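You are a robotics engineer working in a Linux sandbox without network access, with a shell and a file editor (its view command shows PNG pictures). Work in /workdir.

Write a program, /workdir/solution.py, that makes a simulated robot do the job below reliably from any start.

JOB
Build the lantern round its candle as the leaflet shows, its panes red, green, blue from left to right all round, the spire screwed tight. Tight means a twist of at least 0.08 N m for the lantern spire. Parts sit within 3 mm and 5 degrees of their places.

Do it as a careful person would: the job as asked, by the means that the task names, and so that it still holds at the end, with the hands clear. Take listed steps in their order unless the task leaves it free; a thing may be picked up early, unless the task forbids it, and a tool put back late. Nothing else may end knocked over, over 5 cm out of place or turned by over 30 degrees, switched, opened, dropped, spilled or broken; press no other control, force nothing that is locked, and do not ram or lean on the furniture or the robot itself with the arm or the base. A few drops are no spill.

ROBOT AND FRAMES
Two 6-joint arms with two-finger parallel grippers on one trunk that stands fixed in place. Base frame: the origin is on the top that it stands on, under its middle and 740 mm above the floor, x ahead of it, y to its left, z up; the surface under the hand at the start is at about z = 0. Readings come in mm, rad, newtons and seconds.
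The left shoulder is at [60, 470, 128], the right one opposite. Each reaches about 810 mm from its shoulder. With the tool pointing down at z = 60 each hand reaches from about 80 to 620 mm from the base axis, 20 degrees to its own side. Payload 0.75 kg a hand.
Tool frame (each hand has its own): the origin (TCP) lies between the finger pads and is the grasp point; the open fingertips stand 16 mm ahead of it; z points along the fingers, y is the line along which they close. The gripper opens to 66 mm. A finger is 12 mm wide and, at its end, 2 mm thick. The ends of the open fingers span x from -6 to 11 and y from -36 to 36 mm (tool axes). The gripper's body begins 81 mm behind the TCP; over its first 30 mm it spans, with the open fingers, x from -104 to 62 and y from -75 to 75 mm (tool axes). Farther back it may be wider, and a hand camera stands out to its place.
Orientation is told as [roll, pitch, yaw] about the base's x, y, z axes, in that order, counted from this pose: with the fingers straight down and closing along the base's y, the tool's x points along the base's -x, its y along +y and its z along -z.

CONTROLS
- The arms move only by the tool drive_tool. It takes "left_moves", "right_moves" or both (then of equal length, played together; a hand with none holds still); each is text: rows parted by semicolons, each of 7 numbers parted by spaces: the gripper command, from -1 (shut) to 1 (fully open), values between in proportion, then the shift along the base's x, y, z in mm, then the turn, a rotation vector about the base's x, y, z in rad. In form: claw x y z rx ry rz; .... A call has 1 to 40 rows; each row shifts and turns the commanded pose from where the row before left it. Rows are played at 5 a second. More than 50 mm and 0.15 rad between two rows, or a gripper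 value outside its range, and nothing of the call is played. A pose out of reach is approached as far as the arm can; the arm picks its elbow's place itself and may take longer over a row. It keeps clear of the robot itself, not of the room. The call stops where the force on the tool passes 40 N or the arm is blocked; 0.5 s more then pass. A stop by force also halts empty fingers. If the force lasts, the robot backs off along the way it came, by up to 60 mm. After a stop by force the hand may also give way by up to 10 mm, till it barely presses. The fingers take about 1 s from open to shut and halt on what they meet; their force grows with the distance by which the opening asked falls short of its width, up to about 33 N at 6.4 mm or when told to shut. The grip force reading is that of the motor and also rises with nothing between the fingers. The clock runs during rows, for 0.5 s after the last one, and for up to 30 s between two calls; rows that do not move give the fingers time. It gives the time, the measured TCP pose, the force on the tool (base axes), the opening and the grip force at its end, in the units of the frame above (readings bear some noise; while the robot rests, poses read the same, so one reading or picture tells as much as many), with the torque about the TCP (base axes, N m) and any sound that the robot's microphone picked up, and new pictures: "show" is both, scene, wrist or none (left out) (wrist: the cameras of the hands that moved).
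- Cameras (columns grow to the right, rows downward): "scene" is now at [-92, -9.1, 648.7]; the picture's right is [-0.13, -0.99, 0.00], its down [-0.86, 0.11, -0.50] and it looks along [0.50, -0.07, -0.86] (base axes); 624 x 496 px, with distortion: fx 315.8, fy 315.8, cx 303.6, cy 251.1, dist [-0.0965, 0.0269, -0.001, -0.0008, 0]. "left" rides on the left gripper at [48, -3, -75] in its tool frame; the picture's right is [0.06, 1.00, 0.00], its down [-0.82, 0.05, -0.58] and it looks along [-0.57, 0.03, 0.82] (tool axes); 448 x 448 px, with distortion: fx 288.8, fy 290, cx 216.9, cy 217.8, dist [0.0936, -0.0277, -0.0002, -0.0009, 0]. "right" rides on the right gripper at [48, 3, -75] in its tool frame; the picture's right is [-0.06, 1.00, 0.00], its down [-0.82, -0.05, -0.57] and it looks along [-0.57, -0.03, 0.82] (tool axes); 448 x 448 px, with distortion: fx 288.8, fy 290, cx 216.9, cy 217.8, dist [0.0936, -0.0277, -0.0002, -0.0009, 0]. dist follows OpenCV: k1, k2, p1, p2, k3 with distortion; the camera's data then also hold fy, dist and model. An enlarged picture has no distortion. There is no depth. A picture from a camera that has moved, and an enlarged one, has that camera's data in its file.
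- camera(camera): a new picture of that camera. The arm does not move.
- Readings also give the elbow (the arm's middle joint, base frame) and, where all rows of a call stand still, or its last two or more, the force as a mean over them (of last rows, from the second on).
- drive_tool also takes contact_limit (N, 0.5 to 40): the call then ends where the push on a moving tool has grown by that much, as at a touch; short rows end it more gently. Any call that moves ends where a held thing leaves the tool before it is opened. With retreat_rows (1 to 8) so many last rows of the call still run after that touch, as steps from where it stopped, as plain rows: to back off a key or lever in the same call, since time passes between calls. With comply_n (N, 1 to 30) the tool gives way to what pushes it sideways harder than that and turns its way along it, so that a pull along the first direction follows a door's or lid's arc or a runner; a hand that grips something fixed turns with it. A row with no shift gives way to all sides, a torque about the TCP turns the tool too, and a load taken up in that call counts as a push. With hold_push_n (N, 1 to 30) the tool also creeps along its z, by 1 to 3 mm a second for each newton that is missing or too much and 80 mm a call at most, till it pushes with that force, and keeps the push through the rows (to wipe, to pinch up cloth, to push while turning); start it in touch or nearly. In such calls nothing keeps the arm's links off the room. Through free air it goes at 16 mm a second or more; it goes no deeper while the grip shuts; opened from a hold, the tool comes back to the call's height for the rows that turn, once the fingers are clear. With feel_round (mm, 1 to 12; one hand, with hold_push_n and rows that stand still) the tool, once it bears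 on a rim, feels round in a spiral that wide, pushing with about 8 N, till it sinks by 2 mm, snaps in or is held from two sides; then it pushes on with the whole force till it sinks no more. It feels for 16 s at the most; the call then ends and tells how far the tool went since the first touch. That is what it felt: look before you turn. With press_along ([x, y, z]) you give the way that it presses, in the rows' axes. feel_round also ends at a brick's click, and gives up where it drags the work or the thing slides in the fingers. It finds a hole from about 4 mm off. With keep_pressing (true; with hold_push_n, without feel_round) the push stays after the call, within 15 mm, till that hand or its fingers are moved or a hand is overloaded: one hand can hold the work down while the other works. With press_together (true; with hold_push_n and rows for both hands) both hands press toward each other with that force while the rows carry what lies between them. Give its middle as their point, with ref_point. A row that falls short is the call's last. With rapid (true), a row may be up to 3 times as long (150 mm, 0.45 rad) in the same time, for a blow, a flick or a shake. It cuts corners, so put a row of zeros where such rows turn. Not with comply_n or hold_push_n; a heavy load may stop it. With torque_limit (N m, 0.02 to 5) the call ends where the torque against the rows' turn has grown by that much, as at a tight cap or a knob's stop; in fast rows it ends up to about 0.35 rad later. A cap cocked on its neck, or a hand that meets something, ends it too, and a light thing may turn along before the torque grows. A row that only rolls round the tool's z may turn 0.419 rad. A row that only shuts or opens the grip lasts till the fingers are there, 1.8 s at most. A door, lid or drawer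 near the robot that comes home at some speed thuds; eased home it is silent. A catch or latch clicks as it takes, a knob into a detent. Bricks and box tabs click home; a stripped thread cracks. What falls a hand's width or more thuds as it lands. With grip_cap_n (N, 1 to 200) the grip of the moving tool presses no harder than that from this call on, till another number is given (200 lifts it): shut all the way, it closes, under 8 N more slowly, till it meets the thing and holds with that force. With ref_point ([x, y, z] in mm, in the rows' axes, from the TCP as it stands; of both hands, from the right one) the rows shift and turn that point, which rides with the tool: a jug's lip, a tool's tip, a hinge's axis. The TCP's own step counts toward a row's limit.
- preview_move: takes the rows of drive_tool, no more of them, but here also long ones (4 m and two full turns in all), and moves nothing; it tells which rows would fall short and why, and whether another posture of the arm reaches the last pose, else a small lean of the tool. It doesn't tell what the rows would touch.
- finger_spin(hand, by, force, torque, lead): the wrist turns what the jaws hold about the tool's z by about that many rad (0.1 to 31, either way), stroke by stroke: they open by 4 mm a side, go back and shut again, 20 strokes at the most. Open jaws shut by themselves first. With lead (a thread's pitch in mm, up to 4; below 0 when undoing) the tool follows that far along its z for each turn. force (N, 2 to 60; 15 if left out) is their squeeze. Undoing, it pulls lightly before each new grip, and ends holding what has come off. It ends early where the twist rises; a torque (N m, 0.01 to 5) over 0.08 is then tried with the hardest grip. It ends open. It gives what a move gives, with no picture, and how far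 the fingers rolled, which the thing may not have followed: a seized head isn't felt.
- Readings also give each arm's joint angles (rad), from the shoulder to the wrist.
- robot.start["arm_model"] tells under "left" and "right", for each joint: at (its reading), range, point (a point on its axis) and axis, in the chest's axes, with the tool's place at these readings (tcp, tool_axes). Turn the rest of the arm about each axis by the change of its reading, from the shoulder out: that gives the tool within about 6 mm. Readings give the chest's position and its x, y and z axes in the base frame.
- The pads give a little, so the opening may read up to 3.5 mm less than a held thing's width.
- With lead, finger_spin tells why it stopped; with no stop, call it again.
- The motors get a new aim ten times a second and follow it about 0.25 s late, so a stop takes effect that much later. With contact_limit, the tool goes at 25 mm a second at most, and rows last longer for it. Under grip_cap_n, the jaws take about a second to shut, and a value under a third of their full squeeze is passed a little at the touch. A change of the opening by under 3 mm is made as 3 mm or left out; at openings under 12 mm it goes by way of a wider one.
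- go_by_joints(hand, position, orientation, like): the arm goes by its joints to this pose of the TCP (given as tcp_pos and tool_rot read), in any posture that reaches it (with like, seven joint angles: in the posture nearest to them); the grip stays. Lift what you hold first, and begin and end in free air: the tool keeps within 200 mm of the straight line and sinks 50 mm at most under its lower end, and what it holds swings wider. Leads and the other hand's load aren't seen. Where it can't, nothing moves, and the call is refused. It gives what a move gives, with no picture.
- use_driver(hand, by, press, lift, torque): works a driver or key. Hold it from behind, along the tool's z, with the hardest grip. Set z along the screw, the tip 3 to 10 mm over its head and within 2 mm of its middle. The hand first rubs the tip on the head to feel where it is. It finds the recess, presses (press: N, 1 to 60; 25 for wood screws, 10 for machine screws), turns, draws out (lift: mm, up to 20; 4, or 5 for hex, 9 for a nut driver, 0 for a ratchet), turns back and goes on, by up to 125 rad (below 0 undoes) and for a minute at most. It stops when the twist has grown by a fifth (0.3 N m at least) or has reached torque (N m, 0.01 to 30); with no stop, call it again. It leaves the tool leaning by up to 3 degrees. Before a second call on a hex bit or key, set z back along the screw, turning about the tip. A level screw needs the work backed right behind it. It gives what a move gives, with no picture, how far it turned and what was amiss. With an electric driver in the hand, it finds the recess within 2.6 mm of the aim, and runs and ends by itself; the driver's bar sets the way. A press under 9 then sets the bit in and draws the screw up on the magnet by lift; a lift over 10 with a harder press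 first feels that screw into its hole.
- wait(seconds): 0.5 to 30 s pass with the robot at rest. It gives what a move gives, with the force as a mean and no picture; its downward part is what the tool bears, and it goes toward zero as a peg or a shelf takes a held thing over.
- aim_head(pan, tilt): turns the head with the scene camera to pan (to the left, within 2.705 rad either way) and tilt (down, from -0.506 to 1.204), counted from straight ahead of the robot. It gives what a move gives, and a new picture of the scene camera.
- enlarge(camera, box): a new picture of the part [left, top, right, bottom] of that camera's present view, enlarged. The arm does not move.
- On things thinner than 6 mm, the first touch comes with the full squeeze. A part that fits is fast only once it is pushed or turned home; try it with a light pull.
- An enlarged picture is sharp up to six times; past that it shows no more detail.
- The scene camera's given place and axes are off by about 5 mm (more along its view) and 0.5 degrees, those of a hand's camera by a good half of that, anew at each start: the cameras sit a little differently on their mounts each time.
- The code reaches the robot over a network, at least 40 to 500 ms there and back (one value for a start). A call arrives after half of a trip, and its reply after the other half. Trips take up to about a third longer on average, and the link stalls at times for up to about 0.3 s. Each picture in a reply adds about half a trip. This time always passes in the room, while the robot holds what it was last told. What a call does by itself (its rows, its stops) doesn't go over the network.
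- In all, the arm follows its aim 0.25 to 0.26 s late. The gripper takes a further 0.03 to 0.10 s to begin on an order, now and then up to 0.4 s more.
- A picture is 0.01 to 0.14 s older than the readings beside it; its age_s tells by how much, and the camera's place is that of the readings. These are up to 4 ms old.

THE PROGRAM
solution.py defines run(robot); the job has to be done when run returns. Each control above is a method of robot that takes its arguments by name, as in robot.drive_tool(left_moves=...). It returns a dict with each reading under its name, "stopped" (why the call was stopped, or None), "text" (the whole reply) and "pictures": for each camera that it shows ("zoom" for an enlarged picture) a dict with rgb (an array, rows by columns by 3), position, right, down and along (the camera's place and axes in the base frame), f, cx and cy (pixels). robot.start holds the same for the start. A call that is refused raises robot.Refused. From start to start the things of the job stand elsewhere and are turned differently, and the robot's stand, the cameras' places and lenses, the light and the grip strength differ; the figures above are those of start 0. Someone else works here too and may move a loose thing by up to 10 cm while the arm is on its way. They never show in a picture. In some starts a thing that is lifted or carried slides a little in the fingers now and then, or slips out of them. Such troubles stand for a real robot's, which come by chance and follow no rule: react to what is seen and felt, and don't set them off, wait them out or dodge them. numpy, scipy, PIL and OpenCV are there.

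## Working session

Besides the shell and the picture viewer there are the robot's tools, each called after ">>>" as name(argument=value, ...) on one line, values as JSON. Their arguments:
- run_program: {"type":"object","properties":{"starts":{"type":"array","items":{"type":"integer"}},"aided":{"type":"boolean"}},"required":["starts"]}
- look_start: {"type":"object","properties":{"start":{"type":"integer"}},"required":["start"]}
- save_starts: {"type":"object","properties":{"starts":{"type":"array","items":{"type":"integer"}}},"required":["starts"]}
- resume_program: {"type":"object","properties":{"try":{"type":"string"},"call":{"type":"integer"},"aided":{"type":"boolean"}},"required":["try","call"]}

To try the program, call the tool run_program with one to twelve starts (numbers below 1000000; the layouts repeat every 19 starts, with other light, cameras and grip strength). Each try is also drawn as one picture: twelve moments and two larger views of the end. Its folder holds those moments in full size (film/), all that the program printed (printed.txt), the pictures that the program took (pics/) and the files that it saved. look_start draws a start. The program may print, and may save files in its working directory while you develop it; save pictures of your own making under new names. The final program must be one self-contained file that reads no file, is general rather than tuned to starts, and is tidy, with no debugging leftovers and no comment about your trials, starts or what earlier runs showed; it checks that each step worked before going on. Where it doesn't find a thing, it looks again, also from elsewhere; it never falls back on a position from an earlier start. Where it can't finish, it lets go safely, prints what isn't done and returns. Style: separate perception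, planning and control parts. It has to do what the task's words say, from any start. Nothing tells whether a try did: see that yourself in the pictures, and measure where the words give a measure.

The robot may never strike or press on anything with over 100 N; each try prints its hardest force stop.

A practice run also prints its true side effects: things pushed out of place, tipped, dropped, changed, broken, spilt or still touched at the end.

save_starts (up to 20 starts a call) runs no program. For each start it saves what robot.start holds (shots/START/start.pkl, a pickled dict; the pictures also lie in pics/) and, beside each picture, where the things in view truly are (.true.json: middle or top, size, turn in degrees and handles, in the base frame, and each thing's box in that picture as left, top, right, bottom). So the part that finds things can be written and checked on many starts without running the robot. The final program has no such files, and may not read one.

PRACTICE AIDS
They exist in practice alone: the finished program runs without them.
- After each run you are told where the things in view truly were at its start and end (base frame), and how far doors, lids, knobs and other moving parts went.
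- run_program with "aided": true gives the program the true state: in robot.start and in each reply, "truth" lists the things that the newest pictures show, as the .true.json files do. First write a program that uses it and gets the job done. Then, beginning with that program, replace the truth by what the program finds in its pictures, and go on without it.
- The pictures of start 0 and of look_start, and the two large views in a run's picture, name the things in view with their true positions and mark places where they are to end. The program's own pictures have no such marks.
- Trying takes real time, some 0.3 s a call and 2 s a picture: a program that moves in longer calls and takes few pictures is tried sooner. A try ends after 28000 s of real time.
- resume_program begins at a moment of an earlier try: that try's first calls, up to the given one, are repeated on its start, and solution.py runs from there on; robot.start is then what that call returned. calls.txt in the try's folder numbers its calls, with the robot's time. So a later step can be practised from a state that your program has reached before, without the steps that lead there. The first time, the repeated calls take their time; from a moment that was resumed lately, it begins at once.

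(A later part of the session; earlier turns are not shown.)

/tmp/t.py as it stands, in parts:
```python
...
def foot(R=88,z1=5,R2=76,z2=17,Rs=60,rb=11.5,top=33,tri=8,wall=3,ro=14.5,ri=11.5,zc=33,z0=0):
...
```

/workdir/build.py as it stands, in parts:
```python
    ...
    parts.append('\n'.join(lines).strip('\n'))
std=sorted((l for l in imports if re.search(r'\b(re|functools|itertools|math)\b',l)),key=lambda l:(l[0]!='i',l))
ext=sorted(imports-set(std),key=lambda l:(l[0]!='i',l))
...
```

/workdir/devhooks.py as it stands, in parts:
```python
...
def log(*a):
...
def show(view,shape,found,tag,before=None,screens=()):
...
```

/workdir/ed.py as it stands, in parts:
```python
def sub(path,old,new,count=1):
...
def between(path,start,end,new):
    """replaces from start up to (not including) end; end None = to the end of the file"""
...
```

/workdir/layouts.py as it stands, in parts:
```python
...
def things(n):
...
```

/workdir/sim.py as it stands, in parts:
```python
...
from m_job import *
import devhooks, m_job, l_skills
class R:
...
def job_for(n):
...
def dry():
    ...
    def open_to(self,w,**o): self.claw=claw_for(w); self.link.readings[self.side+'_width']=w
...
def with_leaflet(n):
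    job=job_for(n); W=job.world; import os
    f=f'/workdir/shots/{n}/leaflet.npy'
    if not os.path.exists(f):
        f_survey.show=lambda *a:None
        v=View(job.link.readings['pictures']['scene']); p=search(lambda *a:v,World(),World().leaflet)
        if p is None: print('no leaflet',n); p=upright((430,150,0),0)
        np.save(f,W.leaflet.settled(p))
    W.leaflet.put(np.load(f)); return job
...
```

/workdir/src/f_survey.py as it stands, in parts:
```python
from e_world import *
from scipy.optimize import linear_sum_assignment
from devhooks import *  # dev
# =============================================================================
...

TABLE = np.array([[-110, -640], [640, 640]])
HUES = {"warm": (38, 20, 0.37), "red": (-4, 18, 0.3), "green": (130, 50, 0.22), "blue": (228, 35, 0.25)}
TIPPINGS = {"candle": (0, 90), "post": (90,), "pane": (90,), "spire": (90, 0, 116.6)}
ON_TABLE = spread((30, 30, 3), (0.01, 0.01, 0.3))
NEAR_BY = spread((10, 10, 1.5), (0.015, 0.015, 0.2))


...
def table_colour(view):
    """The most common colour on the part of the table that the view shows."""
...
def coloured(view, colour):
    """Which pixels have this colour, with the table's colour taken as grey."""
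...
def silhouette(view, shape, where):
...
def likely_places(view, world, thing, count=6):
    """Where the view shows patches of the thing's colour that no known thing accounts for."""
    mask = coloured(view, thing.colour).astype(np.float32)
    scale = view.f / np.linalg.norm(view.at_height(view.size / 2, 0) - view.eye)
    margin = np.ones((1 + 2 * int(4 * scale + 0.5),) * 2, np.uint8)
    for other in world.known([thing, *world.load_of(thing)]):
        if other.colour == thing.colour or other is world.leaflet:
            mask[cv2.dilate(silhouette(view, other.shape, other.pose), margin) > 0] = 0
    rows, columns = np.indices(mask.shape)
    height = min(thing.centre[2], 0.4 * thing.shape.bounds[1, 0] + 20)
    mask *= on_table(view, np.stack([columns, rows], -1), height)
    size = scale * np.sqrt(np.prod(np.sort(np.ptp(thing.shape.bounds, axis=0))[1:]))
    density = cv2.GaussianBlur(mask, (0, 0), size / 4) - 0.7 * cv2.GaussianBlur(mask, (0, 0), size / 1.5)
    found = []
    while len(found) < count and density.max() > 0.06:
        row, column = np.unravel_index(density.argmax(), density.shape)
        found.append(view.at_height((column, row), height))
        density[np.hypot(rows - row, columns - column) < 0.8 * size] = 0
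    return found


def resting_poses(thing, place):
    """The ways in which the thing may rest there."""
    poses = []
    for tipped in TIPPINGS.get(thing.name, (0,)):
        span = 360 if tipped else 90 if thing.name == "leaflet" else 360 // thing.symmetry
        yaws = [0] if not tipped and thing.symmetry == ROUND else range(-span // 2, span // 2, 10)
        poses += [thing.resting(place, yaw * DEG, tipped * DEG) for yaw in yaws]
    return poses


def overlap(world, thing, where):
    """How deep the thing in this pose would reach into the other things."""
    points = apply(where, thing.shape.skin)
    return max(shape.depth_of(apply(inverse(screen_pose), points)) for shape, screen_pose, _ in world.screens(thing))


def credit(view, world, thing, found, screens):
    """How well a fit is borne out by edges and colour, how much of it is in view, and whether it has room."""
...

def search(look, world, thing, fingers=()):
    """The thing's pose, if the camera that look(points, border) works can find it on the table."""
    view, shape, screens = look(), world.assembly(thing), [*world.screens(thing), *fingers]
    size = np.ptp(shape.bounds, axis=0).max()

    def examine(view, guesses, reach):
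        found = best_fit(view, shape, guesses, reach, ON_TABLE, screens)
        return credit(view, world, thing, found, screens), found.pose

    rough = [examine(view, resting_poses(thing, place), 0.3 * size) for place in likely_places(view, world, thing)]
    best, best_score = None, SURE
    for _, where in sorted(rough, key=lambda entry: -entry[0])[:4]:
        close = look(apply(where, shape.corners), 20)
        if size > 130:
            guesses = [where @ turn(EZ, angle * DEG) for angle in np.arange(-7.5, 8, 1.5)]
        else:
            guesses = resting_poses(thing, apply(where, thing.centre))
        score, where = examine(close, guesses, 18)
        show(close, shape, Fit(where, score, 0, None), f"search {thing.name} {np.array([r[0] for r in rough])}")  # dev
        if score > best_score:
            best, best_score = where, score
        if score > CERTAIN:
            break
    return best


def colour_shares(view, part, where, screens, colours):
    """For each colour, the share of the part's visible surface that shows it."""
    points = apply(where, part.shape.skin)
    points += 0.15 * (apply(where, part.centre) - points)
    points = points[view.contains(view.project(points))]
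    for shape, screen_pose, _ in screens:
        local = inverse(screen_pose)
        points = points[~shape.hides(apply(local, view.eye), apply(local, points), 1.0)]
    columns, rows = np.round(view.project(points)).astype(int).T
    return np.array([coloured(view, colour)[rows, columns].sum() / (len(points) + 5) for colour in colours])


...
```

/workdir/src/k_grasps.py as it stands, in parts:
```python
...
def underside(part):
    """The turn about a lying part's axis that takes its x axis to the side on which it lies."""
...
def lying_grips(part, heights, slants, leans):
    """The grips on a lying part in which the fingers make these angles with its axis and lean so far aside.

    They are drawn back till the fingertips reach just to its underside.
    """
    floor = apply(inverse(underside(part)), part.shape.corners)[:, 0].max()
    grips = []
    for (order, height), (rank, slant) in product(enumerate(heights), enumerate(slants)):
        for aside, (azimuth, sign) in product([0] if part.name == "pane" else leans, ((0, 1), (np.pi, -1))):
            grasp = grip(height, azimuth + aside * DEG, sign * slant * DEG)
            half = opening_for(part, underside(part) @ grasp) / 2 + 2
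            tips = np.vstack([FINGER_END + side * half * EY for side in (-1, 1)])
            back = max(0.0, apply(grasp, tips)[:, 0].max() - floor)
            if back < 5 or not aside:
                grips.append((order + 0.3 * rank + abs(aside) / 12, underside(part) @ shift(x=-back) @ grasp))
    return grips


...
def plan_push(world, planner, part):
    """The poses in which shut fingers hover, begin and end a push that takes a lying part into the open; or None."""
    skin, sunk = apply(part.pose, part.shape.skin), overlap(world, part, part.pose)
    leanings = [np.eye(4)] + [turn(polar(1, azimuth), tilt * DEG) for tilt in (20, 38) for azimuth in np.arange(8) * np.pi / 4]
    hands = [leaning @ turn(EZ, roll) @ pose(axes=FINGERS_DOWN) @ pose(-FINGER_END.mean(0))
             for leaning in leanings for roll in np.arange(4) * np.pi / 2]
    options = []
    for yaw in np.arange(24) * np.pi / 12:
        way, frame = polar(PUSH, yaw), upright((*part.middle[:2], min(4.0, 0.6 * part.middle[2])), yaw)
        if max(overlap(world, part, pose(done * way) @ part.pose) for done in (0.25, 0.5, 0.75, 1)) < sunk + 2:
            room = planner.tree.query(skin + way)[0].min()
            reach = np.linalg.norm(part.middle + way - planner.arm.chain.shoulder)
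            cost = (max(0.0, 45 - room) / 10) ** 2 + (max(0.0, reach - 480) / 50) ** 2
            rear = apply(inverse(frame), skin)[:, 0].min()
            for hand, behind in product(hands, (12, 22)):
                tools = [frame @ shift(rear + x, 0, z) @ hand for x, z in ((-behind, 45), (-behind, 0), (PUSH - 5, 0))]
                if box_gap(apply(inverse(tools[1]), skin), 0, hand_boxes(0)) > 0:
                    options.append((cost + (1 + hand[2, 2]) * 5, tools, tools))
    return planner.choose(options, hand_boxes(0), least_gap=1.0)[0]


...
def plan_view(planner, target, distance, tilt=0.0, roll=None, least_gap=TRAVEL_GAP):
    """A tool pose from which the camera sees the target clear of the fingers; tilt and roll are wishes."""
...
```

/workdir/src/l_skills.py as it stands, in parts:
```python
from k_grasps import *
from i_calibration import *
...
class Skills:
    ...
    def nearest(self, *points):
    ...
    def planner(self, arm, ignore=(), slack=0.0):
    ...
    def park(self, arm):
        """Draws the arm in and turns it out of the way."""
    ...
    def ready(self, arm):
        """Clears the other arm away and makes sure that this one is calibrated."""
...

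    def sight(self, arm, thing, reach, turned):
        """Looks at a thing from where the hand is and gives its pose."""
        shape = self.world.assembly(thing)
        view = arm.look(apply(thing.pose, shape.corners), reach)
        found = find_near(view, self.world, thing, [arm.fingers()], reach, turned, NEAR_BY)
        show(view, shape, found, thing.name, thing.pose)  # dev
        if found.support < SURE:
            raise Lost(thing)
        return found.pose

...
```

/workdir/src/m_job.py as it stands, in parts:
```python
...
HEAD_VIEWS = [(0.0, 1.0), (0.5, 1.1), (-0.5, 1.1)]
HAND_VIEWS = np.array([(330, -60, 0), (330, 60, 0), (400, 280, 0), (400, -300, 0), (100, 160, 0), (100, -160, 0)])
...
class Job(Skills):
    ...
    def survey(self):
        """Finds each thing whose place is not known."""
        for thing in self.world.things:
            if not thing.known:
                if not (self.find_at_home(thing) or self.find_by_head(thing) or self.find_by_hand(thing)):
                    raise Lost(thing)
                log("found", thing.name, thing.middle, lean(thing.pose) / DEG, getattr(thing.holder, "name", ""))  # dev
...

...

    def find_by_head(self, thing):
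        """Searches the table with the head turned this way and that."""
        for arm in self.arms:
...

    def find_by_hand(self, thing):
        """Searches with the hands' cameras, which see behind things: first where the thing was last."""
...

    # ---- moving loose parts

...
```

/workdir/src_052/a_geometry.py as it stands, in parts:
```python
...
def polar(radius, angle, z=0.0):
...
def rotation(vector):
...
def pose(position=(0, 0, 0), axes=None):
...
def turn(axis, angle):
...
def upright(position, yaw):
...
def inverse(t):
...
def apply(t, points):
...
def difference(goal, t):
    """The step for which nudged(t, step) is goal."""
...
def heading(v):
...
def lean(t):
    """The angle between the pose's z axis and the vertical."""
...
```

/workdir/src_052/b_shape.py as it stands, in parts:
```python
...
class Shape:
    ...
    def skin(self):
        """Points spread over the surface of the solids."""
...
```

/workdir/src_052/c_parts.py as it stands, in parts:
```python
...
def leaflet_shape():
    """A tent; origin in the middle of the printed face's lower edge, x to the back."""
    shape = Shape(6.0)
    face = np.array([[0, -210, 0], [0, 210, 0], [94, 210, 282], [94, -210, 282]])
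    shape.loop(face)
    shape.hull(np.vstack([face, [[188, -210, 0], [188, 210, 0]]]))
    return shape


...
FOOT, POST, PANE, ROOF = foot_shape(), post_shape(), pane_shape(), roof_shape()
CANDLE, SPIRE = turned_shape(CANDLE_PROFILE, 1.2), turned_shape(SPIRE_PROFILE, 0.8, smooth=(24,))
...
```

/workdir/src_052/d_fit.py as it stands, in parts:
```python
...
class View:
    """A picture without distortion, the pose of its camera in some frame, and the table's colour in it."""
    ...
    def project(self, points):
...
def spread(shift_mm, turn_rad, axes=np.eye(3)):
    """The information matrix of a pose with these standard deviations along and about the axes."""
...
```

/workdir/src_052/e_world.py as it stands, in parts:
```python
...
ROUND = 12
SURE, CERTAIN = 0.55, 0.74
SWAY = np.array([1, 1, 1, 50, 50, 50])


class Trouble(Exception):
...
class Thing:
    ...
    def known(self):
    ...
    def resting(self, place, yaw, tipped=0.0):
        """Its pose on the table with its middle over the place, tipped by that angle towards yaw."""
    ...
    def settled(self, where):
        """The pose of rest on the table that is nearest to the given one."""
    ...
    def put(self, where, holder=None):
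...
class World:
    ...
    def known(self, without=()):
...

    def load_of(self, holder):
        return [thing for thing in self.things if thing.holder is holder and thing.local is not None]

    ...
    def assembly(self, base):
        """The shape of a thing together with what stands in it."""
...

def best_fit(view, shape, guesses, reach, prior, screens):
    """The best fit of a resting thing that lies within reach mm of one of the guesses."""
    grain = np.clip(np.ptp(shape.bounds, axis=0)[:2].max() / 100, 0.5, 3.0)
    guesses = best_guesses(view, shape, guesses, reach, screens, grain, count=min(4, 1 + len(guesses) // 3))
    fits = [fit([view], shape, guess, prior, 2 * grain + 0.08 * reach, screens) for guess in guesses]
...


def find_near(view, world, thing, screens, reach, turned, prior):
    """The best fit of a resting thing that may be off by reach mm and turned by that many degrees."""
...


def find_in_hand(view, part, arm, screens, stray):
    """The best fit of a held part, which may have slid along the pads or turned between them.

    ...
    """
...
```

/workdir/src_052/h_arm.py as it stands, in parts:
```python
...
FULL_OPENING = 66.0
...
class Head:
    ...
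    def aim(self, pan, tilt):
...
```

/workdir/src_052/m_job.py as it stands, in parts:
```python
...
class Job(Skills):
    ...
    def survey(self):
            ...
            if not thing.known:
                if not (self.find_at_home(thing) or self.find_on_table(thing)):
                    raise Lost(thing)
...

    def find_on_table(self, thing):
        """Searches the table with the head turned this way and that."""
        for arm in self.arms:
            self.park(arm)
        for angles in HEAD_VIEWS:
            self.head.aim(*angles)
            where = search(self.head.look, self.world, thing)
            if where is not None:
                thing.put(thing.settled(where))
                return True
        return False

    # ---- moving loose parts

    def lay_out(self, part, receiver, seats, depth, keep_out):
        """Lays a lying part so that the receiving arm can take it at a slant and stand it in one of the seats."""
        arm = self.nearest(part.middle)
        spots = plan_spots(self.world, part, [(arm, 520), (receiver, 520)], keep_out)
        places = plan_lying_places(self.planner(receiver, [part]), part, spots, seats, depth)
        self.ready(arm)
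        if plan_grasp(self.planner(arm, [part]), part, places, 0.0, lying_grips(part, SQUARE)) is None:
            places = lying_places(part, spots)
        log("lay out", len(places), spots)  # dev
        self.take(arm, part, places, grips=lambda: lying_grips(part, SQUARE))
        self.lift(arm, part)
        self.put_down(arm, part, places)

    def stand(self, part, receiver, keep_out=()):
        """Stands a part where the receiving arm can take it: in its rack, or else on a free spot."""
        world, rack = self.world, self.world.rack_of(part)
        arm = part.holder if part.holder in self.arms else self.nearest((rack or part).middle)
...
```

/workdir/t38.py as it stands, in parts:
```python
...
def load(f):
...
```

```bash
cd /workdir && python - <<'EOF'
import cv2,numpy as np
L=[(301,n) for n in (111,112,113,124,158)]+[(304,n) for n in (55,56,57,58,59)]
g=[cv2.resize(cv2.imread(f'/workdir/runs/058_start{s}/ov/{n:03d}.jpg'),(320,320)) for s,n in L]
cv2.imwrite('/workdir/view/a.png',np.vstack([np.hstack(g[:5]),np.hstack(g[5:])]))
EOF
sed -n 60,240p src/d_fit.py
```

```text
def frame(lens, camera, points, border):
    """The part of a camera's picture that holds the points and a border in mm; all of it without points."""
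    size = np.array(lens["rgb"].shape[1::-1])
    if points is None:
        return (0, 0, *size)
    local = apply(inverse(camera), points)
    depth = np.maximum(local[:, 2:], 20.0)
    flat = np.clip(local[:, :2] / depth, -1.2, 1.2)
    pixels = flat * (1 + lens["dist"][0] * (flat ** 2).sum(1, keepdims=True)) * lens["f"] + (lens["cx"], lens["cy"])
    pad = border * lens["f"] / depth
    low, high = np.clip((pixels - pad).min(0), 0, size), np.clip((pixels + pad).max(0), 0, size)
    side = np.minimum(np.maximum(high - low, max(size.min() / 6, 0.6 * (high - low).max())), size)
    low = np.clip((low + high - side) / 2, 0, size - side)
    return (*low, *(low + side))


class Outline:
    """The edges of a shape that a view shows, and the steps of colour found near them."""

    def __init__(self, view, shape, where, screens=()):
        self.view = view
        eye = apply(inverse(where), view.eye)
        points, tangents, weights = shape.edges(eye)
        placed = apply(where, points)
        pixels = view.project(placed)
        along = view.project(apply(where, points + 0.1 * tangents)) - pixels
        scale = view.f / np.linalg.norm(placed - view.eye, axis=1)
        keep = view.contains(pixels) & (np.linalg.norm(along, axis=1) > 0.015 * scale)
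        keep[keep] = ~shape.hides(eye, points[keep], -0.12)
        for screen, screen_pose, margin in screens:
            local = inverse(screen_pose)
            keep[keep] = ~screen.hides(apply(local, view.eye), apply(local, placed[keep]), margin)
        self.keep = keep
        self.points, self.weights = points[keep], weights[keep]
        self.pixels, self.scale = pixels[keep], scale[keep]
        self.along = unit(along[keep])
        self.normals = self.along[:, ::-1] * (1, -1)

    def search(self, reach):
        """Keeps the clearest few steps of colour within reach pixels of each edge point."""
        reach = int(np.clip(np.ceil(reach), 2, 40))
        across = np.arange(-reach - 2, reach + 3)
        line = self.pixels[:, None] + across[None, :, None] * self.normals[:, None]
        colours = sum(self.view.sample(line + side * self.along[:, None]) for side in (-1.5, 0, 1.5)) / 3
        slope = np.linalg.norm(colours[:, 2:] - colours[:, :-2], axis=2) / 2
        before, middle, after = slope[:, :-2], slope[:, 1:-1], slope[:, 2:]
        contrast = middle / (colours[:, 2:-2].max(2) + 0.03)
        peaks = np.where((middle >= before) & (middle > after), contrast, 0)
        best = np.argsort(-peaks, axis=1)[:, :4]
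        before, middle, after, peaks = (np.take_along_axis(a, best, 1) for a in (before, middle, after, peaks))
        fine = 0.5 * (before - after) / np.minimum(before - 2 * middle + after, -1e-9)
        self.offsets = best - reach + np.clip(fine, -0.5, 0.5)
        self.strength = np.clip((peaks - FAINT_EDGE) / (CLEAR_EDGE - FAINT_EDGE), 0, 1)

    def match(self, where, tolerance):
        """Residuals in pixels, their trust (0 to 1) and their derivatives by a step of the pose."""
        view = self.view
        placed = apply(where, self.points)
        moved = ((view.project(placed) - self.pixels) * self.normals).sum(1)
        gaps = self.offsets - moved[:, None]
        trust = self.strength * np.clip(1 - (gaps / tolerance) ** 2, 0, 1) ** 2
        best = trust.argmax(1)[:, None]
        local = (placed - view.eye) @ view.camera[:3, :3]
        depthwise = -(self.normals * local[:, :2]).sum(1) / local[:, 2]
        by_shift = np.c_[self.normals, depthwise] * (view.f / local[:, 2:]) @ view.camera[:3, :3].T
        jacobian = np.c_[by_shift, np.cross(placed - where[:3, 3], by_shift)]
        return np.take_along_axis(gaps, best, 1)[:, 0], np.take_along_axis(trust, best, 1)[:, 0], jacobian


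class Fit:
    """A fitted pose, with the share and the number of edge points that bear it out."""

    def __init__(self, where, support, count, information):
        self.pose, self.support, self.count, self.information = where, support, count, information


def spread(shift_mm, turn_rad, axes=np.eye(3)):
    """The information matrix of a pose with these standard deviations along and about the axes."""
    out = np.zeros((6, 6))
    for k, sigma in ((0, shift_mm), (3, turn_rad)):
        out[k:k + 3, k:k + 3] = axes @ np.diag(np.broadcast_to(sigma, 3) ** -2.0) @ axes.T
    return out


def fit(views, shape, guess, prior, reach, screens=(), anchor=None):
    """Refines a pose whose edges lie within reach mm of those in the views."""
    where = guess
    anchor = guess if anchor is None else anchor
    result = Fit(guess, 0.0, 0, prior)
    for stage in (reach, 0.5 * reach, 0.2 * reach, 0.0):
        outlines = [o for o in (Outline(v, shape, where, screens) for v in views) if len(o.points)]
        if not outlines:
            return result
        tolerances = [max(1.5, max(stage, 0.25) * np.median(o.scale)) for o in outlines]
        for outline, tolerance in zip(outlines, tolerances):
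            outline.search(tolerance)
        for _ in range(4):
            information, pull = prior.copy(), prior @ difference(anchor, where)
            information[3:, 3:] += 1e8 * shape.turned * np.outer(where[:3, 2], where[:3, 2])
            agree = total = count = 0.0
            for outline, tolerance in zip(outlines, tolerances):
                gaps, trust, jacobian = outline.match(where, tolerance)
                weights = trust * outline.weights / (0.5 * tolerance) ** 2
                information += jacobian.T @ (jacobian * weights[:, None])
                pull += jacobian.T @ (weights * gaps)
                agree += outline.weights @ (trust > 0.15)
                total += outline.weights.sum()
                count += (trust > 0.15).sum()
            where = nudged(where, np.linalg.solve(information, pull))
        result = Fit(where, agree / total, int(count), information)
    return result


class EdgeMaps:
    """For each of twelve directions, how clearly each cell of a shrunk view lies on an edge with that normal."""

    def __init__(self, view, where, grain):
        self.shrink = max(1.0, grain * view.f / np.linalg.norm(where - view.eye))
        small = cv2.resize(view.rgb, None, fx=1 / self.shrink, fy=1 / self.shrink, interpolation=cv2.INTER_AREA)
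        small = cv2.GaussianBlur(small.astype(np.float32), (0, 0), 0.6) * view.gain
        gx, gy = (cv2.Sobel(small, cv2.CV_32F, *order) / 8 for order in ((1, 0), (0, 1)))
        xx, yy, xy = (gx * gx).sum(2), (gy * gy).sum(2), (gx * gy).sum(2)
        normal = 0.5 * np.arctan2(2 * xy, xx - yy)
        clear = np.clip(np.sqrt(xx + yy) / (small.max(2) + 60) / 0.05 - 0.2, 0, 1)
        maps = [clear * (np.cos(normal - np.float32(k * np.pi / 12)) ** 8 - 0.3) for k in range(12)]
        self.maps = np.array([cv2.GaussianBlur(m, (0, 0), 0.7) for m in maps])

    def cells(self, pixels):
        return np.round((pixels + 0.5) / self.shrink - 0.5).astype(int)

    @staticmethod
    def directions(outline):
        return np.round(np.arctan2(outline.normals[:, 1], outline.normals[:, 0]) * 12 / np.pi).astype(int) % 12


def best_guesses(view, shape, guesses, reach, screens=(), grain=1.0, count=1, normal=EZ):
    """Slides each guess by up to reach mm in a plane; gives those that meet the most edges."""
    edges = EdgeMaps(view, apply(guesses[0], shape.points.mean(0)), grain)
    steps = int(np.ceil(reach / grain))
    steps = min(steps, int(np.ceil(reach * view.f / np.linalg.norm(guesses[0][:3, 3] - view.eye) / edges.shrink)) + 1)
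    maps = np.pad(edges.maps, ((0, 0), (steps + 2,) * 2, (steps + 2,) * 2))
    side = 2 * steps + 1
    ranked = []
    for guess in guesses:
        outline = Outline(view, shape, guess, screens)
        if len(outline.points) < 10:
            continue
        score = np.zeros((side, side), np.float32)
        for (column, row), k, weight in zip(edges.cells(outline.pixels) + 2, edges.directions(outline), outline.weights):
            score += weight * maps[k, row:row + side, column:column + side]
        row, column = np.unravel_index(score.argmax(), score.shape)
        middle = apply(guess, outline.points.mean(0)) - view.eye
        ray = view.rays(view.project(view.eye + middle) + edges.shrink * np.array([column - steps, row - steps]))
        slid = pose(ray * (middle @ normal) / (ray @ normal) - middle) @ guess
        ranked.append((score.max() / (outline.weights.sum() + 10), slid))
    ranked.sort(key=lambda entry: -entry[0])
    return [where for _, where in ranked[:count]] or guesses[:1]


def best_shifts(view, shape, guesses, shifts, screens, count):
    """Of all guesses with all shifts, some that meet the most edges and are not alike."""
    edges = EdgeMaps(view, apply(guesses[0], shape.points.mean(0)), 0.6)
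    maps = np.pad(edges.maps, ((0, 0), (1, 1), (1, 1)))
    ranked = []
    for guess in guesses:
        outline = Outline(view, shape, guess, screens)
        cells = edges.cells(view.project(apply(guess, outline.points) + shifts[:, None])) + 1
        cells = np.clip(cells, 0, np.array(maps.shape[:0:-1]) - 1)
        scores = maps[edges.directions(outline), cells[..., 1], cells[..., 0]] @ outline.weights
        ranked += [(scores[k] / (outline.weights.sum() + 10), pose(shifts[k]) @ guess) for k in np.argsort(-scores)[:8]]
    chosen = []
    for _, where in sorted(ranked, key=lambda entry: -entry[0]):
        if all(np.abs(apply(where, shape.bounds) - apply(other, shape.bounds)).max() > 2.5 for other in chosen):
            chosen.append(where)
            if len(chosen) == count:
                break
    return chosen
```

View /workdir/view/a.png

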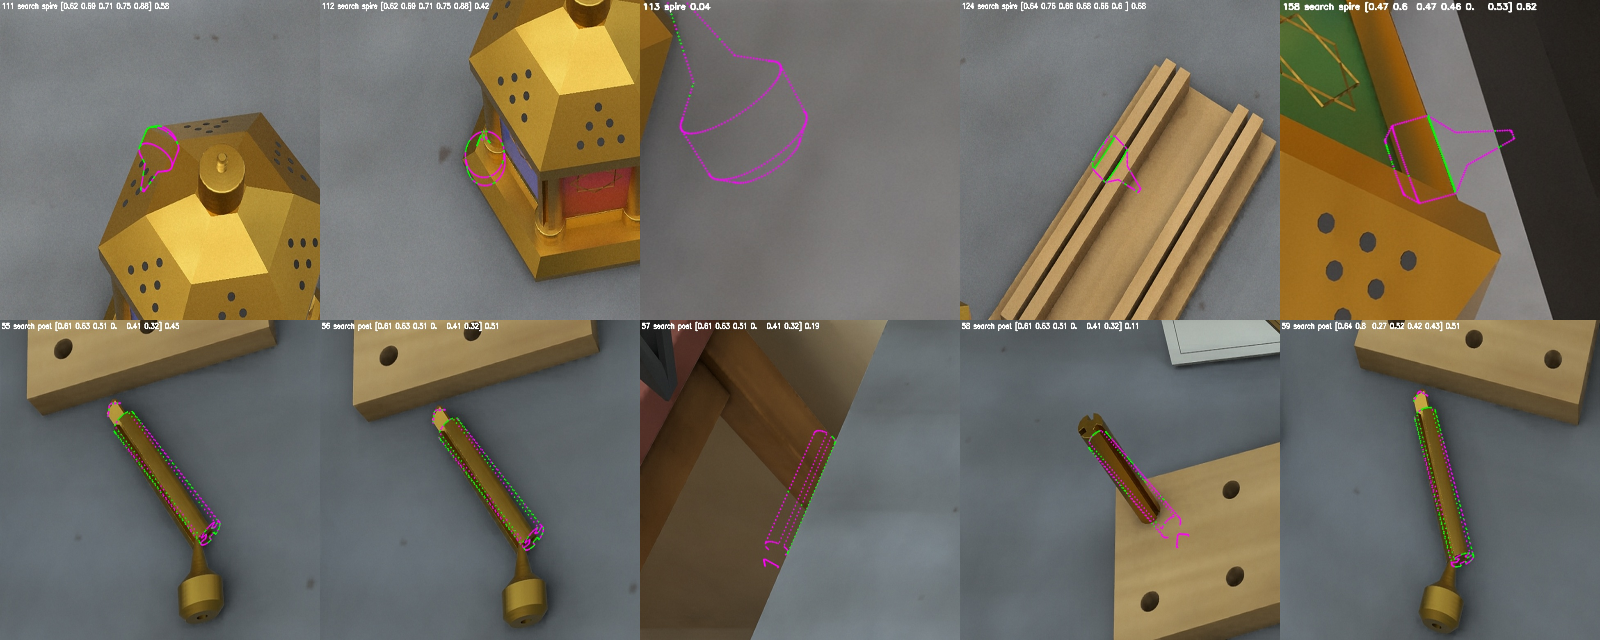

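```bash
cd /workdir && cat > t43.py <<'EOF'
from sim import *
import os,glob
from f_survey import *
rows=[]
for n in [*range(19),97,*range(200,259,2)]:
    r=R(); r.start=pickle.load(open(f'shots/{n}/start.pkl','rb')); job=job_for(n%19); W=job.world
    v=View(r.start['pictures']['scene']); v=View(r.start['pictures']['scene'],grey=table_colour(v))
    hsv=cv2.cvtColor(cv2.GaussianBlur(v.rgb.astype(np.float32),(0,0),.8)/v.grey.astype(np.float32),cv2.COLOR_RGB2HSV)
    warm=coloured(v,'warm'); out=[]
    for t in (W.roof,W.foot,W.spire,W.post_rack,W.pane_rack):
        m=silhouette(v,t.shape,t.pose)
        if t.name!='spire': m=cv2.erode(m,np.ones((5,5),np.uint8))
        for o in W.load_of(t): m[cv2.dilate(silhouette(v,o.shape,o.pose),np.ones((7,7),np.uint8))>0]=0
        s=hsv[...,1][(m>0)&warm]; out+=list(np.percentile(s,[25,50,90] if 'rack' in t.name else [10,50,75])) if len(s)>20 else [np.nan]*3
    rows.append(out)
rows=np.array(rows)
print('roof 10/50/75, foot, spire, post rack 25/50/90, pane rack')
for q in (0,10,50,90,100): print(q,np.nanpercentile(rows,q,axis=0))
EOF
python t43.py; sed -n 1,137p src/b_shape.py | grep -nE "def |\"\"\"" | head -50
```

```text
roof 10/50/75, foot, spire, post rack 25/50/90, pane rack
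0 [0.49 0.64 0.68 0.68 0.75 0.78 0.43 0.6  0.65 0.47 0.49 0.52 0.44 0.47 0.5 ]
10 [0.56 0.68 0.71 0.7  0.77 0.8  0.44 0.63 0.68 0.48 0.49 0.53 0.47 0.49 0.53]
50 [0.63 0.7  0.74 0.72 0.81 0.84 0.47 0.66 0.7  0.49 0.5  0.55 0.49 0.51 0.55]
90 [0.66 0.71 0.76 0.74 0.84 0.87 0.51 0.69 0.73 0.5  0.51 0.57 0.51 0.53 0.56]
100 [0.7  0.75 0.8  0.75 0.85 0.88 0.53 0.71 0.76 0.53 0.55 0.58 0.54 0.57 0.62]
8:    def __init__(self, spacing=2.0, turned=False):
16:    def _add(self, points, tangents, weights):
21:    def _fractions(self, length, spacing):
25:    def line(self, a, b, weight=1.0, spacing=None):
30:    def loop(self, corners, weight=1.0, spacing=None):
34:    def arc(self, centre, radius, start=0.0, end=2 * np.pi, weight=1.0, spacing=None):
38:    def hull(self, corners):
39:        """Adds the convex hull of the corners as a solid."""
45:    def box(self, low, high, weight=1.0, spacing=None):
53:    def cone(self, xy, z0, r0, z1, r1, weight=1.0, spacing=None):
54:        """Adds a round solid with an axis along z; its outline depends on the view."""
63:    def include(self, other, where, weight=1.0):
64:        """Adds another shape that stands upright at the given pose."""
72:    def corners(self):
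76:    def bounds(self):
80:    def skin(self):
81:        """Points spread over the surface of the solids."""
93:    def edges(self, eye):
94:        """Points, tangents and weights of all edges as seen from eye, hidden ones included."""
107:    def depth_of(self, points):
108:        """How deep the deepest of the points lies inside a solid; below zero if all are outside."""
111:    def hides(self, eye, points, margin):
112:        """Which points lie behind the solids, when these are grown by margin."""
131:def hexagon(radius, z):
135:def box_corners(low, high):
```

```bash
cd /workdir && cat > t44.py <<'EOF'
import re,glob,collections,numpy as np
S=collections.defaultdict(list)
for d in sorted(glob.glob('runs/04[8-9]_start*')+glob.glob('runs/052_start*')+glob.glob('runs/058_start*')):
    best=collections.defaultdict(float)
    for l in open(d+'/log.txt'):
        if 'CHECKPOINT 0' in l: break
        m=re.search(r'search ([a-z ]+) \[.*sup (\S+)',l)
        if m: best[m.group(1)]=max(best[m.group(1)],float(m.group(2)))
    for k,v in best.items(): S[k].append(v)
for k,v in S.items(): print(k,np.sort(v)[:6],np.median(v))
EOF
python t44.py; sed -n 78,92p src/b_shape.py; python -c "
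import sys; sys.path[:0]=['src']
from c_parts import *
print([len(s.skin) for s in (POST,ROOF,SPIRE,PANE,CANDLE)])"
```

```text
leaflet [0.03 0.55 0.55 0.59 0.6  0.6 ] 0.64
pane rack [0.62 0.65 0.66 0.66 0.66 0.68] 0.72
foot [0.88 0.91 0.92 0.94 0.94 0.96] 0.97
post rack [0.9  0.91 0.92 0.93 0.93 0.95] 0.96
roof [0.88 0.89 0.9  0.9  0.9  0.9 ] 0.91
spire [0.76 0.77 0.78 0.79 0.79 0.8 ] 0.85
candle [0.7  0.82 0.88 0.89 0.9  0.9 ] 0.94

    @cached_property
    def skin(self):
        """Points spread over the surface of the solids."""
        pitch = np.clip(np.ptp(self.bounds, axis=0).max() / 22, 5, 20)
        points = []
        for _, _, _, corners in self.solids:
            for triangle in corners[ConvexHull(corners).simplices]:
                n = 1 + int(np.linalg.norm(triangle - np.roll(triangle, 1, 0), axis=1).max() / pitch)
                shares = np.array([(a, b, n - a - b) for a in range(n + 1) for b in range(n + 1 - a)]) / n
                points.append(shares @ triangle)
        points = np.vstack(points)
        points = points[np.argsort(-np.linalg.norm(points - self.bounds.mean(0), axis=1))]
        return points[np.unique(np.floor(points / pitch), axis=0, return_index=True)[1]]

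[276, 946, 128, 456, 264]
```

```bash
cd /workdir && grep -E "search leaflet" runs/052_start*/log.txt runs/058_start*/log.txt | awk '{print $(NF-2), $1, $4}' | sort | sed 's/runs.//; s/.log.txt://' | awk '$1>0.4' | head -8; python - <<'EOF'
import cv2,numpy as np,glob,re
L=[]
for f in glob.glob('/workdir/runs/052_start*/log.txt')+glob.glob('/workdir/runs/058_start*/log.txt'):
    c=[(float(m.group(2)),f[:-7]+'ov/%03d.jpg'%int(m.group(1))) for m in re.finditer(r'\[(\d+)\] search leaflet .*sup (\S+)',open(f).read())]
    L.append(max(c))
L.sort(); g=[cv2.resize(cv2.imread(f),(520,440)) for s,f in L[:3]]
cv2.imwrite('/workdir/view/a.png',np.hstack(g))
EOF
```

```text
0.41 052_start213 [3]
0.41 052_start255 [4]
0.41 058_start305 [2]
0.42 052_start213 [2]
0.42 052_start239 [2]
0.46 052_start209 [3]
0.46 058_start304 [2]
0.47 052_start253 [1]
```

View /workdir/view/a.png

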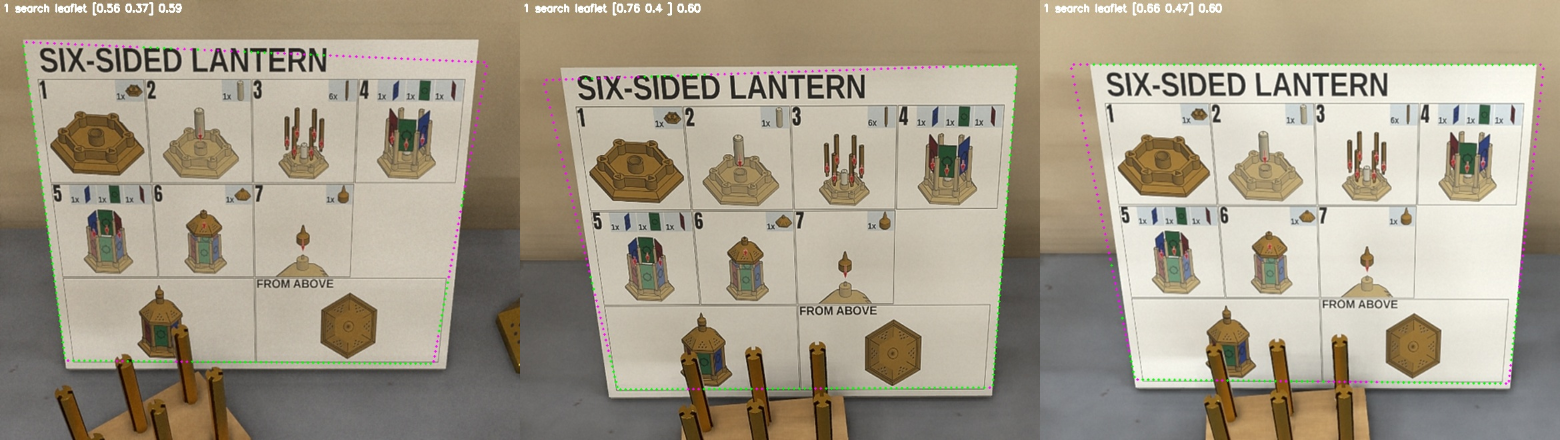

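```bash
cd /workdir && cat > t45.py <<'EOF'
from sim import *
import glob,re,json
from f_survey import *
from scipy.optimize import least_squares
V=[]
for f in glob.glob('/workdir/runs/052_start*/log.txt')+glob.glob('/workdir/runs/058_start*/log.txt'):
    c=max((float(m.group(2)),f[:-7]+'ov/%03d.pkl'%int(m.group(1))) for m in re.finditer(r'\[(\d+)\] search leaflet .*sup (\S+)',open(f).read()))
    d=pickle.load(open(c[1],'rb')); v=View(dict(rgb=cv2.imdecode(d['rgb'],1),f=d['f'],cx=d['cx'],cy=d['cy']),d['camera']); V.append((v,d['found']))
pickle.dump(V,open('/tmp/leafviews.pkl','wb'))
for v,P in V:
    g=cv2.GaussianBlur(v.rgb,(0,0),1).astype(float); white=g.min(2); c=v.project(apply(P,np.array([[0,-210,0],[0,210,0],[94,210,282],[94,-210,282]])))
    m=np.zeros(white.shape,np.uint8); cv2.fillConvexPoly(m,np.int32(c),1); lvl=np.percentile(white[m>0],60)
    b=((white>0.8*lvl)&(np.ptp(g,axis=2)<0.2*g.max(2))).astype(np.uint8); b=cv2.morphologyEx(b,cv2.MORPH_CLOSE,np.ones((9,9),np.uint8))*cv2.dilate(m,np.ones((41,41),np.uint8))
    k=max(cv2.findContours(b,0,1)[0],key=cv2.contourArea); q=cv2.approxPolyN(cv2.convexHull(k),4).reshape(-1,2) if hasattr(cv2,'approxPolyN') else cv2.approxPolyDP(cv2.convexHull(k),15,True).reshape(-1,2)
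    if len(q)!=4: continue
    q=q[[np.linalg.norm(q-p,axis=1).argmin() for p in c]]
    def res(x): return (v.project(apply(upright((x[0],x[1],0),x[2]),np.array([[0,-x[3],0],[0,x[3],0],[x[4],x[3],x[5]],[x[4],-x[3],x[5]]])))-q).ravel()
    s=least_squares(res,[*P[:2,3],heading(P[:3,0]),210,94,282]); print(s.x,np.abs(s.fun).max().round(1))
EOF
python t45.py; grep -l leaflet shots/*/pics/*true.json | head -1 | xargs -I{} python -c "
import json;d=json.load(open('{}'));print([t for t in (d if isinstance(d,list) else sum([v for v in d.values() if isinstance(v,list)],[])) if 'leaflet' in str(t)])"
```

```text
[483.5  100.05  -0.   213.47 149.58 265.72] 0.5
[469.13  57.09  -0.   210.91 149.74 260.72] 0.4
[466.91  29.89   0.   214.77 151.68 266.48] 0.4
[463.35  32.47   0.01 211.88 152.21 261.28] 0.3
[484.56 115.13  -0.01 212.54 152.64 261.2 ] 1.2
[460.22  60.08   0.01 210.96 152.05 260.61] 0.1
[490.37 190.98  -0.01 211.94 153.78 259.6 ] 0.7
[470.8   38.07  -0.   215.52 151.59 267.22] 0.3
[499.31 308.78  -0.05 211.46 160.37 265.71] 3.4
[434.2  173.73   0.11 220.34 147.62 258.13] 1.3
[403.39 163.99   0.12 210.35 150.74 260.43] 0.5
[483.15 115.91   0.01 214.37 149.54 256.8 ] 3.4
[502.86 195.07   0.01 212.69 152.13 263.35] 0.4
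[510.81 333.96   0.08 214.11 154.12 262.47] 1.1
[483.88 335.7    0.02 209.04 147.71 260.3 ] 0.6
[493.23 143.9    0.14 211.62 150.84 262.54] 0.5
```

```bash
cd /workdir && cat > /tmp/e.py <<'EOF'
from ed import *
sub('c_parts','''    """A tent; origin in the middle of the printed face's lower edge, x to the back."""''','''    """A propped-up board; origin in the middle of its lower edge, x to the back."""''')
sub('c_parts','[[0, -210, 0], [0, 210, 0], [94, 210, 282], [94, -210, 282]]','[[0, -211, 0], [0, 211, 0], [150, 211, 261], [150, -211, 261]]')
sub('c_parts','[[188, -210, 0], [188, 210, 0]]','[[188, -211, 0], [188, 211, 0]]')

sub('e_world','''def best_fit(view''','''class Ground:
    """The heights of the table and of the low things on it, on which a fallen part may rest."""

    CELL = 2.0
    TIPS = [np.eye(3)] + [rotation(polar(2 * DEG, angle)) for angle in np.arange(8) * np.pi / 4]

    def __init__(self, world, thing):
        self.heights = np.zeros(self.cells(TABLE[1])[::-1] + 1, np.float32)
        bases = [base for base in (world.foot, world.post_rack, world.pane_rack) if base.known]
        solids = [apply(base.pose, solid[-1]) for base in bases for solid in base.shape.solids if thing.colour and thing.name in FALLEN]
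        for corners in sorted(solids, key=lambda corners: corners[:, 2].max()):
            cv2.fillConvexPoly(self.heights, cv2.convexHull(self.cells(corners)), corners[:, 2].max())

    def cells(self, points):
        return np.round((np.clip(points[..., :2], *TABLE) - TABLE[0]) / self.CELL).astype(np.int32)

    def under(self, points):
        cells = self.cells(points)
        return self.heights[cells[..., 1], cells[..., 0]]

    def settle(self, thing, where):
        """The pose that the thing tips into from the given one while its middle sinks straight down."""
        middle, axes = apply(where, thing.centre), where[:3, :3]
        for _ in range(16):
            tried = np.array(self.TIPS) @ axes
            skins = (thing.shape.skin - thing.centre) @ tried.transpose(0, 2, 1)
            heights = (self.under(skins + middle) - skins[..., 2]).max(1)
            best = np.argmin(heights - 0.1 * np.eye(len(tried))[0])
            middle[2], axes = heights[best], tried[best]
            if best == 0:
                break
        return pose(middle, axes) @ pose(-thing.centre)


def best_fit(view'''.replace(" if thing.colour and thing.name in FALLEN","").replace("def __init__(self, world, thing):","def __init__(self, bases):").replace("        bases = [base for base in (world.foot, world.post_rack, world.pane_rack) if base.known]\n",""))
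sub('e_world','''    def load_of(self''','''    def ground(self, thing):
        """What the thing may have come to rest on. Only parts that are carried can fall on something."""
        bases = [self.foot, self.post_rack, self.pane_rack]
        return Ground([base for base in bases if base.known and thing.misses and thing not in [*bases, self.leaflet]])

    def load_of(self''')
sub('e_world','''SWAY = np.array([1, 1, 1, 50, 50, 50])
''','''SWAY = np.array([1, 1, 1, 50, 50, 50])
TABLE = np.array([[-110, -640], [640, 640]])
''')
sub('f_survey','TABLE = np.array([[-110, -640], [640, 640]])\n','')
sub('e_world','''    grain = np.clip(np.ptp(shape.bounds, axis=0)[:2].max() / 100, 0.5, 3.0)
''','''    grain = np.clip(np.ptp(shape.bounds, axis=0)[:3 if lean(guesses[0]) > 45 * DEG else 2].max() / 100, 0.5, 3.0)
''')
between('e_world','def find_near(','def find_in_hand(','''def variants(thing, where, turned):
    """The pose, turned by up to that many degrees either way; a post's grooves may face anywhere."""
    axis = pose(apply(where, thing.centre))
    yaws = np.arange(-(turned // 5), turned // 5 + 1) * 5 if lean(where) > 45 * DEG or thing.symmetry in (2, 6) else [0]
    rolls = np.arange(-60, 60, 12) if thing.name == "post" and turned else [0]
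    return [axis @ turn(EZ, yaw * DEG) @ inverse(axis) @ where @ turn(EZ, roll * DEG) for yaw in yaws for roll in rolls]


def find_near(view, world, thing, screens, reach, turned):
    """The best fit of a resting thing that may be off by reach mm and turned by that many degrees."""
    guesses = variants(thing, thing.pose, turned)
    return best_fit(view, world.assembly(thing), guesses, reach, NEAR_BY, world.screens(thing) + screens)


''')
sub('l_skills','reach, turned, NEAR_BY)','reach, turned)')
sub('f_survey','NEAR_BY = spread((10, 10, 1.5), (0.015, 0.015, 0.2))\n','')
sub('e_world','''TABLE = np.array([[-110, -640], [640, 640]])
''','''TABLE = np.array([[-110, -640], [640, 640]])
NEAR_BY = spread((10, 10, 1.5), (0.015, 0.015, 0.2))
''')
sub('f_survey','''HUES = {"warm": (38, 20, 0.37), "red": (-4, 18, 0.3), "green": (130, 50, 0.22), "blue": (228, 35, 0.25)}''',
'''HUES = {"warm": (38, 20, 0.37), "brass": (40, 18, 0.6),
        "red": (-4, 18, 0.3), "green": (130, 50, 0.22), "blue": (228, 35, 0.25)}''')
sub('f_survey','"post": (90,)','"post": (90, 0)')
sub('f_survey','''    for other in world.known([thing, *world.load_of(thing)]):
        if other.colour == thing.colour or other is world.leaflet:
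            mask[cv2.dilate(silhouette(view, other.shape, other.pose), margin) > 0] = 0
''','''    wooden = ~coloured(view, "brass")
    for other in world.known([thing, *world.load_of(thing)]):
        if other.colour == thing.colour or other is world.leaflet:
            covered = cv2.dilate(silhouette(view, other.shape, other.pose), margin) > 0
            mask[covered & wooden if other.name.endswith("rack") else covered] = 0
''')
between('f_survey','def resting_poses(','def overlap(','''def resting_poses(thing, place, ground):
    """The ways in which the thing may rest there: on the table, or on what stands there."""
    poses = []
    for tipped in TIPPINGS.get(thing.name, (0,)):
        span = 360 if tipped else 90 if thing.name == "leaflet" else 360 // thing.symmetry
        yaws = [0] if not tipped and thing.symmetry == ROUND else range(-span // 2, span // 2, 10)
        poses += [thing.resting(place, yaw * DEG, tipped * DEG) for yaw in yaws]
    return poses + [ground.settle(thing, where) for where in poses if ground.under(apply(where, thing.shape.skin)).any()]


''')
between('f_survey','def search(look','def colour_shares(','''def search(look, world, thing, fingers=()):
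    """Searches the table with the camera that look(points, border) works. Gives the credit and the best pose."""
    view, shape, screens = look(), world.assembly(thing), [*world.screens(thing), *fingers]
    size, ground = np.ptp(shape.bounds, axis=0).max(), world.ground(thing)

    def examine(view, guesses, reach):
        found = best_fit(view, shape, guesses, reach, ON_TABLE, screens)
        return credit(view, world, thing, found, screens), found.pose

    def rests(where):
        return [thing.settled(where), ground.settle(thing, where)][:1 + ground.under(apply(where, shape.skin)).any()]

    places = likely_places(view, world, thing)
    rough = [examine(view, resting_poses(thing, place, ground), 0.3 * size) for place in places]
    best = 0.0, None
    for _, where in sorted(rough, key=itemgetter(0), reverse=True)[:4]:
        close = look(apply(where, shape.corners), 20)
        if size > 130:
            guesses = [where @ turn(EZ, angle * DEG) for angle in np.arange(-7.5, 8, 1.5)]
        else:
            guesses = resting_poses(thing, apply(where, thing.centre), ground)
        score, where = examine(close, guesses, 18)
        if score < CERTAIN and thing.misses:
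            score, where = max([(score, where)] + [examine(close, variants(thing, rest, 10), 8) for rest in rests(where)],
                               key=itemgetter(0))
        show(close, shape, Fit(where, score, 0, None), f"search {thing.name} {np.array([r[0] for r in rough])}")  # dev
        rest = min(rests(where), key=lambda rest: np.linalg.norm(difference(rest, where) * SWAY))
        best = max(best, (score, rest), key=itemgetter(0))
        if score > CERTAIN:
            break
    return best


''')
sub('f_survey','from e_world import *\n','from e_world import *\nfrom operator import itemgetter\n')
sub('m_job','self.find_by_head(thing) or self.find_by_hand(thing)','self.find_on_table(thing)')
between('m_job','    def find_by_head(','    # ---- moving loose parts','''    def find_on_table(self, thing):
        """Searches from one view after the other till one leaves no doubt; else the best of them counts."""
        enough = SURE if thing is self.world.pane_rack else CERTAIN
        best = SURE, None
        for look, fingers in self.views(thing):
            best = max(best, search(look, self.world, thing, fingers), key=itemgetter(0))
            if best[0] > enough:
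                break
        if best[1] is not None:
            thing.put(best[1])
        return thing.known

    def views(self, thing):
        """Turns the head this way and that; then takes the hands' cameras to where they see behind things."""
        for arm in self.arms:
            self.park(arm)
        for angles in HEAD_VIEWS:
            self.head.aim(*angles)
            yield self.head.look, []
        if self.world.leaflet.known and self.world.foot.known:
            for target in [*(miss * (1, 1, 0) for miss in thing.misses[-1:]), *HAND_VIEWS]:
                arm = self.nearest(target)
                self.ready(arm)
                arm.open_to(FULL_OPENING)
                tool = plan_view(self.planner(arm), target, 330, least_gap=45)
                if tool is not None:
                    self.go(arm, tool)
                    yield arm.look, [arm.fingers()]

''')
sub('k_grasps','''    They are drawn back till the fingertips reach just to its underside.
    """
    floor = apply(inverse(underside(part)), part.shape.corners)[:, 0].max()
''','''    They are drawn back till the fingertips reach just to its underside, or less far if it lies on something.
    """
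    floor = apply(inverse(underside(part)), part.shape.corners)[:, 0].max()
    floor *= 0.5 if part.middle[2] > floor + 5 else 1.0
''')
sub('k_grasps','''        way, frame = polar(PUSH, yaw), upright((*part.middle[:2], min(4.0, 0.6 * part.middle[2])), yaw)
''','''        way, frame = polar(PUSH, yaw), upright((*part.middle[:2], height), yaw)
''')
sub('k_grasps','''    leanings = [np.eye(4)]''','''    height = skin[:, 2].min() + min(4.0, 0.3 * np.ptp(skin[:, 2]))
    leanings = [np.eye(4)]''')
EOF
python /tmp/e.py; sed -i 's/functools|itertools|math/functools|itertools|math|operator/' build.py; sed -i "s/p=search(lambda \*a:v,World(),World().leaflet)/p=search(lambda *a:v,World(),World().leaflet)[1]/" sim.py; rm -f shots/*/leaflet.npy /tmp/st_*.pkl
cat > t46.py <<'EOF'
from sim import *
from f_survey import *
dry()
out=[]
for n in [*range(19),97,*range(200,259)]:
    s=pickle.load(open(f'/workdir/shots/{n}/start.pkl','rb')); v=View(s['pictures']['scene']); v=View(s['pictures']['scene'],grey=table_colour(v))
    W=World(); sc,p=search(lambda *a:v,W,W.leaflet); out.append((round(sc,2),n))
print(sorted(out)[:10],np.median([o[0] for o in out]))
print(np.array([best_fit(v,LEAFLET,[P@turn(EZ,a*DEG) for a in np.arange(-7.5,8,1.5)],18,ON_TABLE,[]).support for v,P in pickle.load(open('/tmp/leafviews.pkl','rb'))]))
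EOF
python t46.py
```

```text
Traceback (most recent call last):
  File "/workdir/t46.py", line 7, in <module>
    W=World(); sc,p=search(lambda *a:v,W,W.leaflet); out.append((round(sc,2),n))
                    ~~~~~~^^^^^^^^^^^^^^^^^^^^^^^^^
  File "/workdir/src/f_survey.py", line 121, in search
    show(close, shape, Fit(where, score, 0, None), f"search {thing.name} {np.array([r[0] for r in rough])}")  # dev
    ~~~~^^^^^^^^^^^^^^^^^^^^^^^^^^^^^^^^^^^^^^^^^^^^^^^^^^^^^^^^^^^^^^^^^^^^^^^^^^^^^^^^^^^^^^^^^^^^^^^^^^^^
  File "/workdir/devhooks.py", line 20, in show
    tools=[(a.pose,a.width) for a in D.job.arms],things=[(t.name,t.pose if t.known else None,t.local,('arm',D.job.arms.index(t.holder)) if t.holder in D.job.arms else None if t.holder is None else D.job.world.things.index(t.holder)) for t in D.job.world.things]),open(f'ov/{D.n:03d}.pkl','wb'))
                                     ^^^^^
AttributeError: type object 'D' has no attribute 'job'
```

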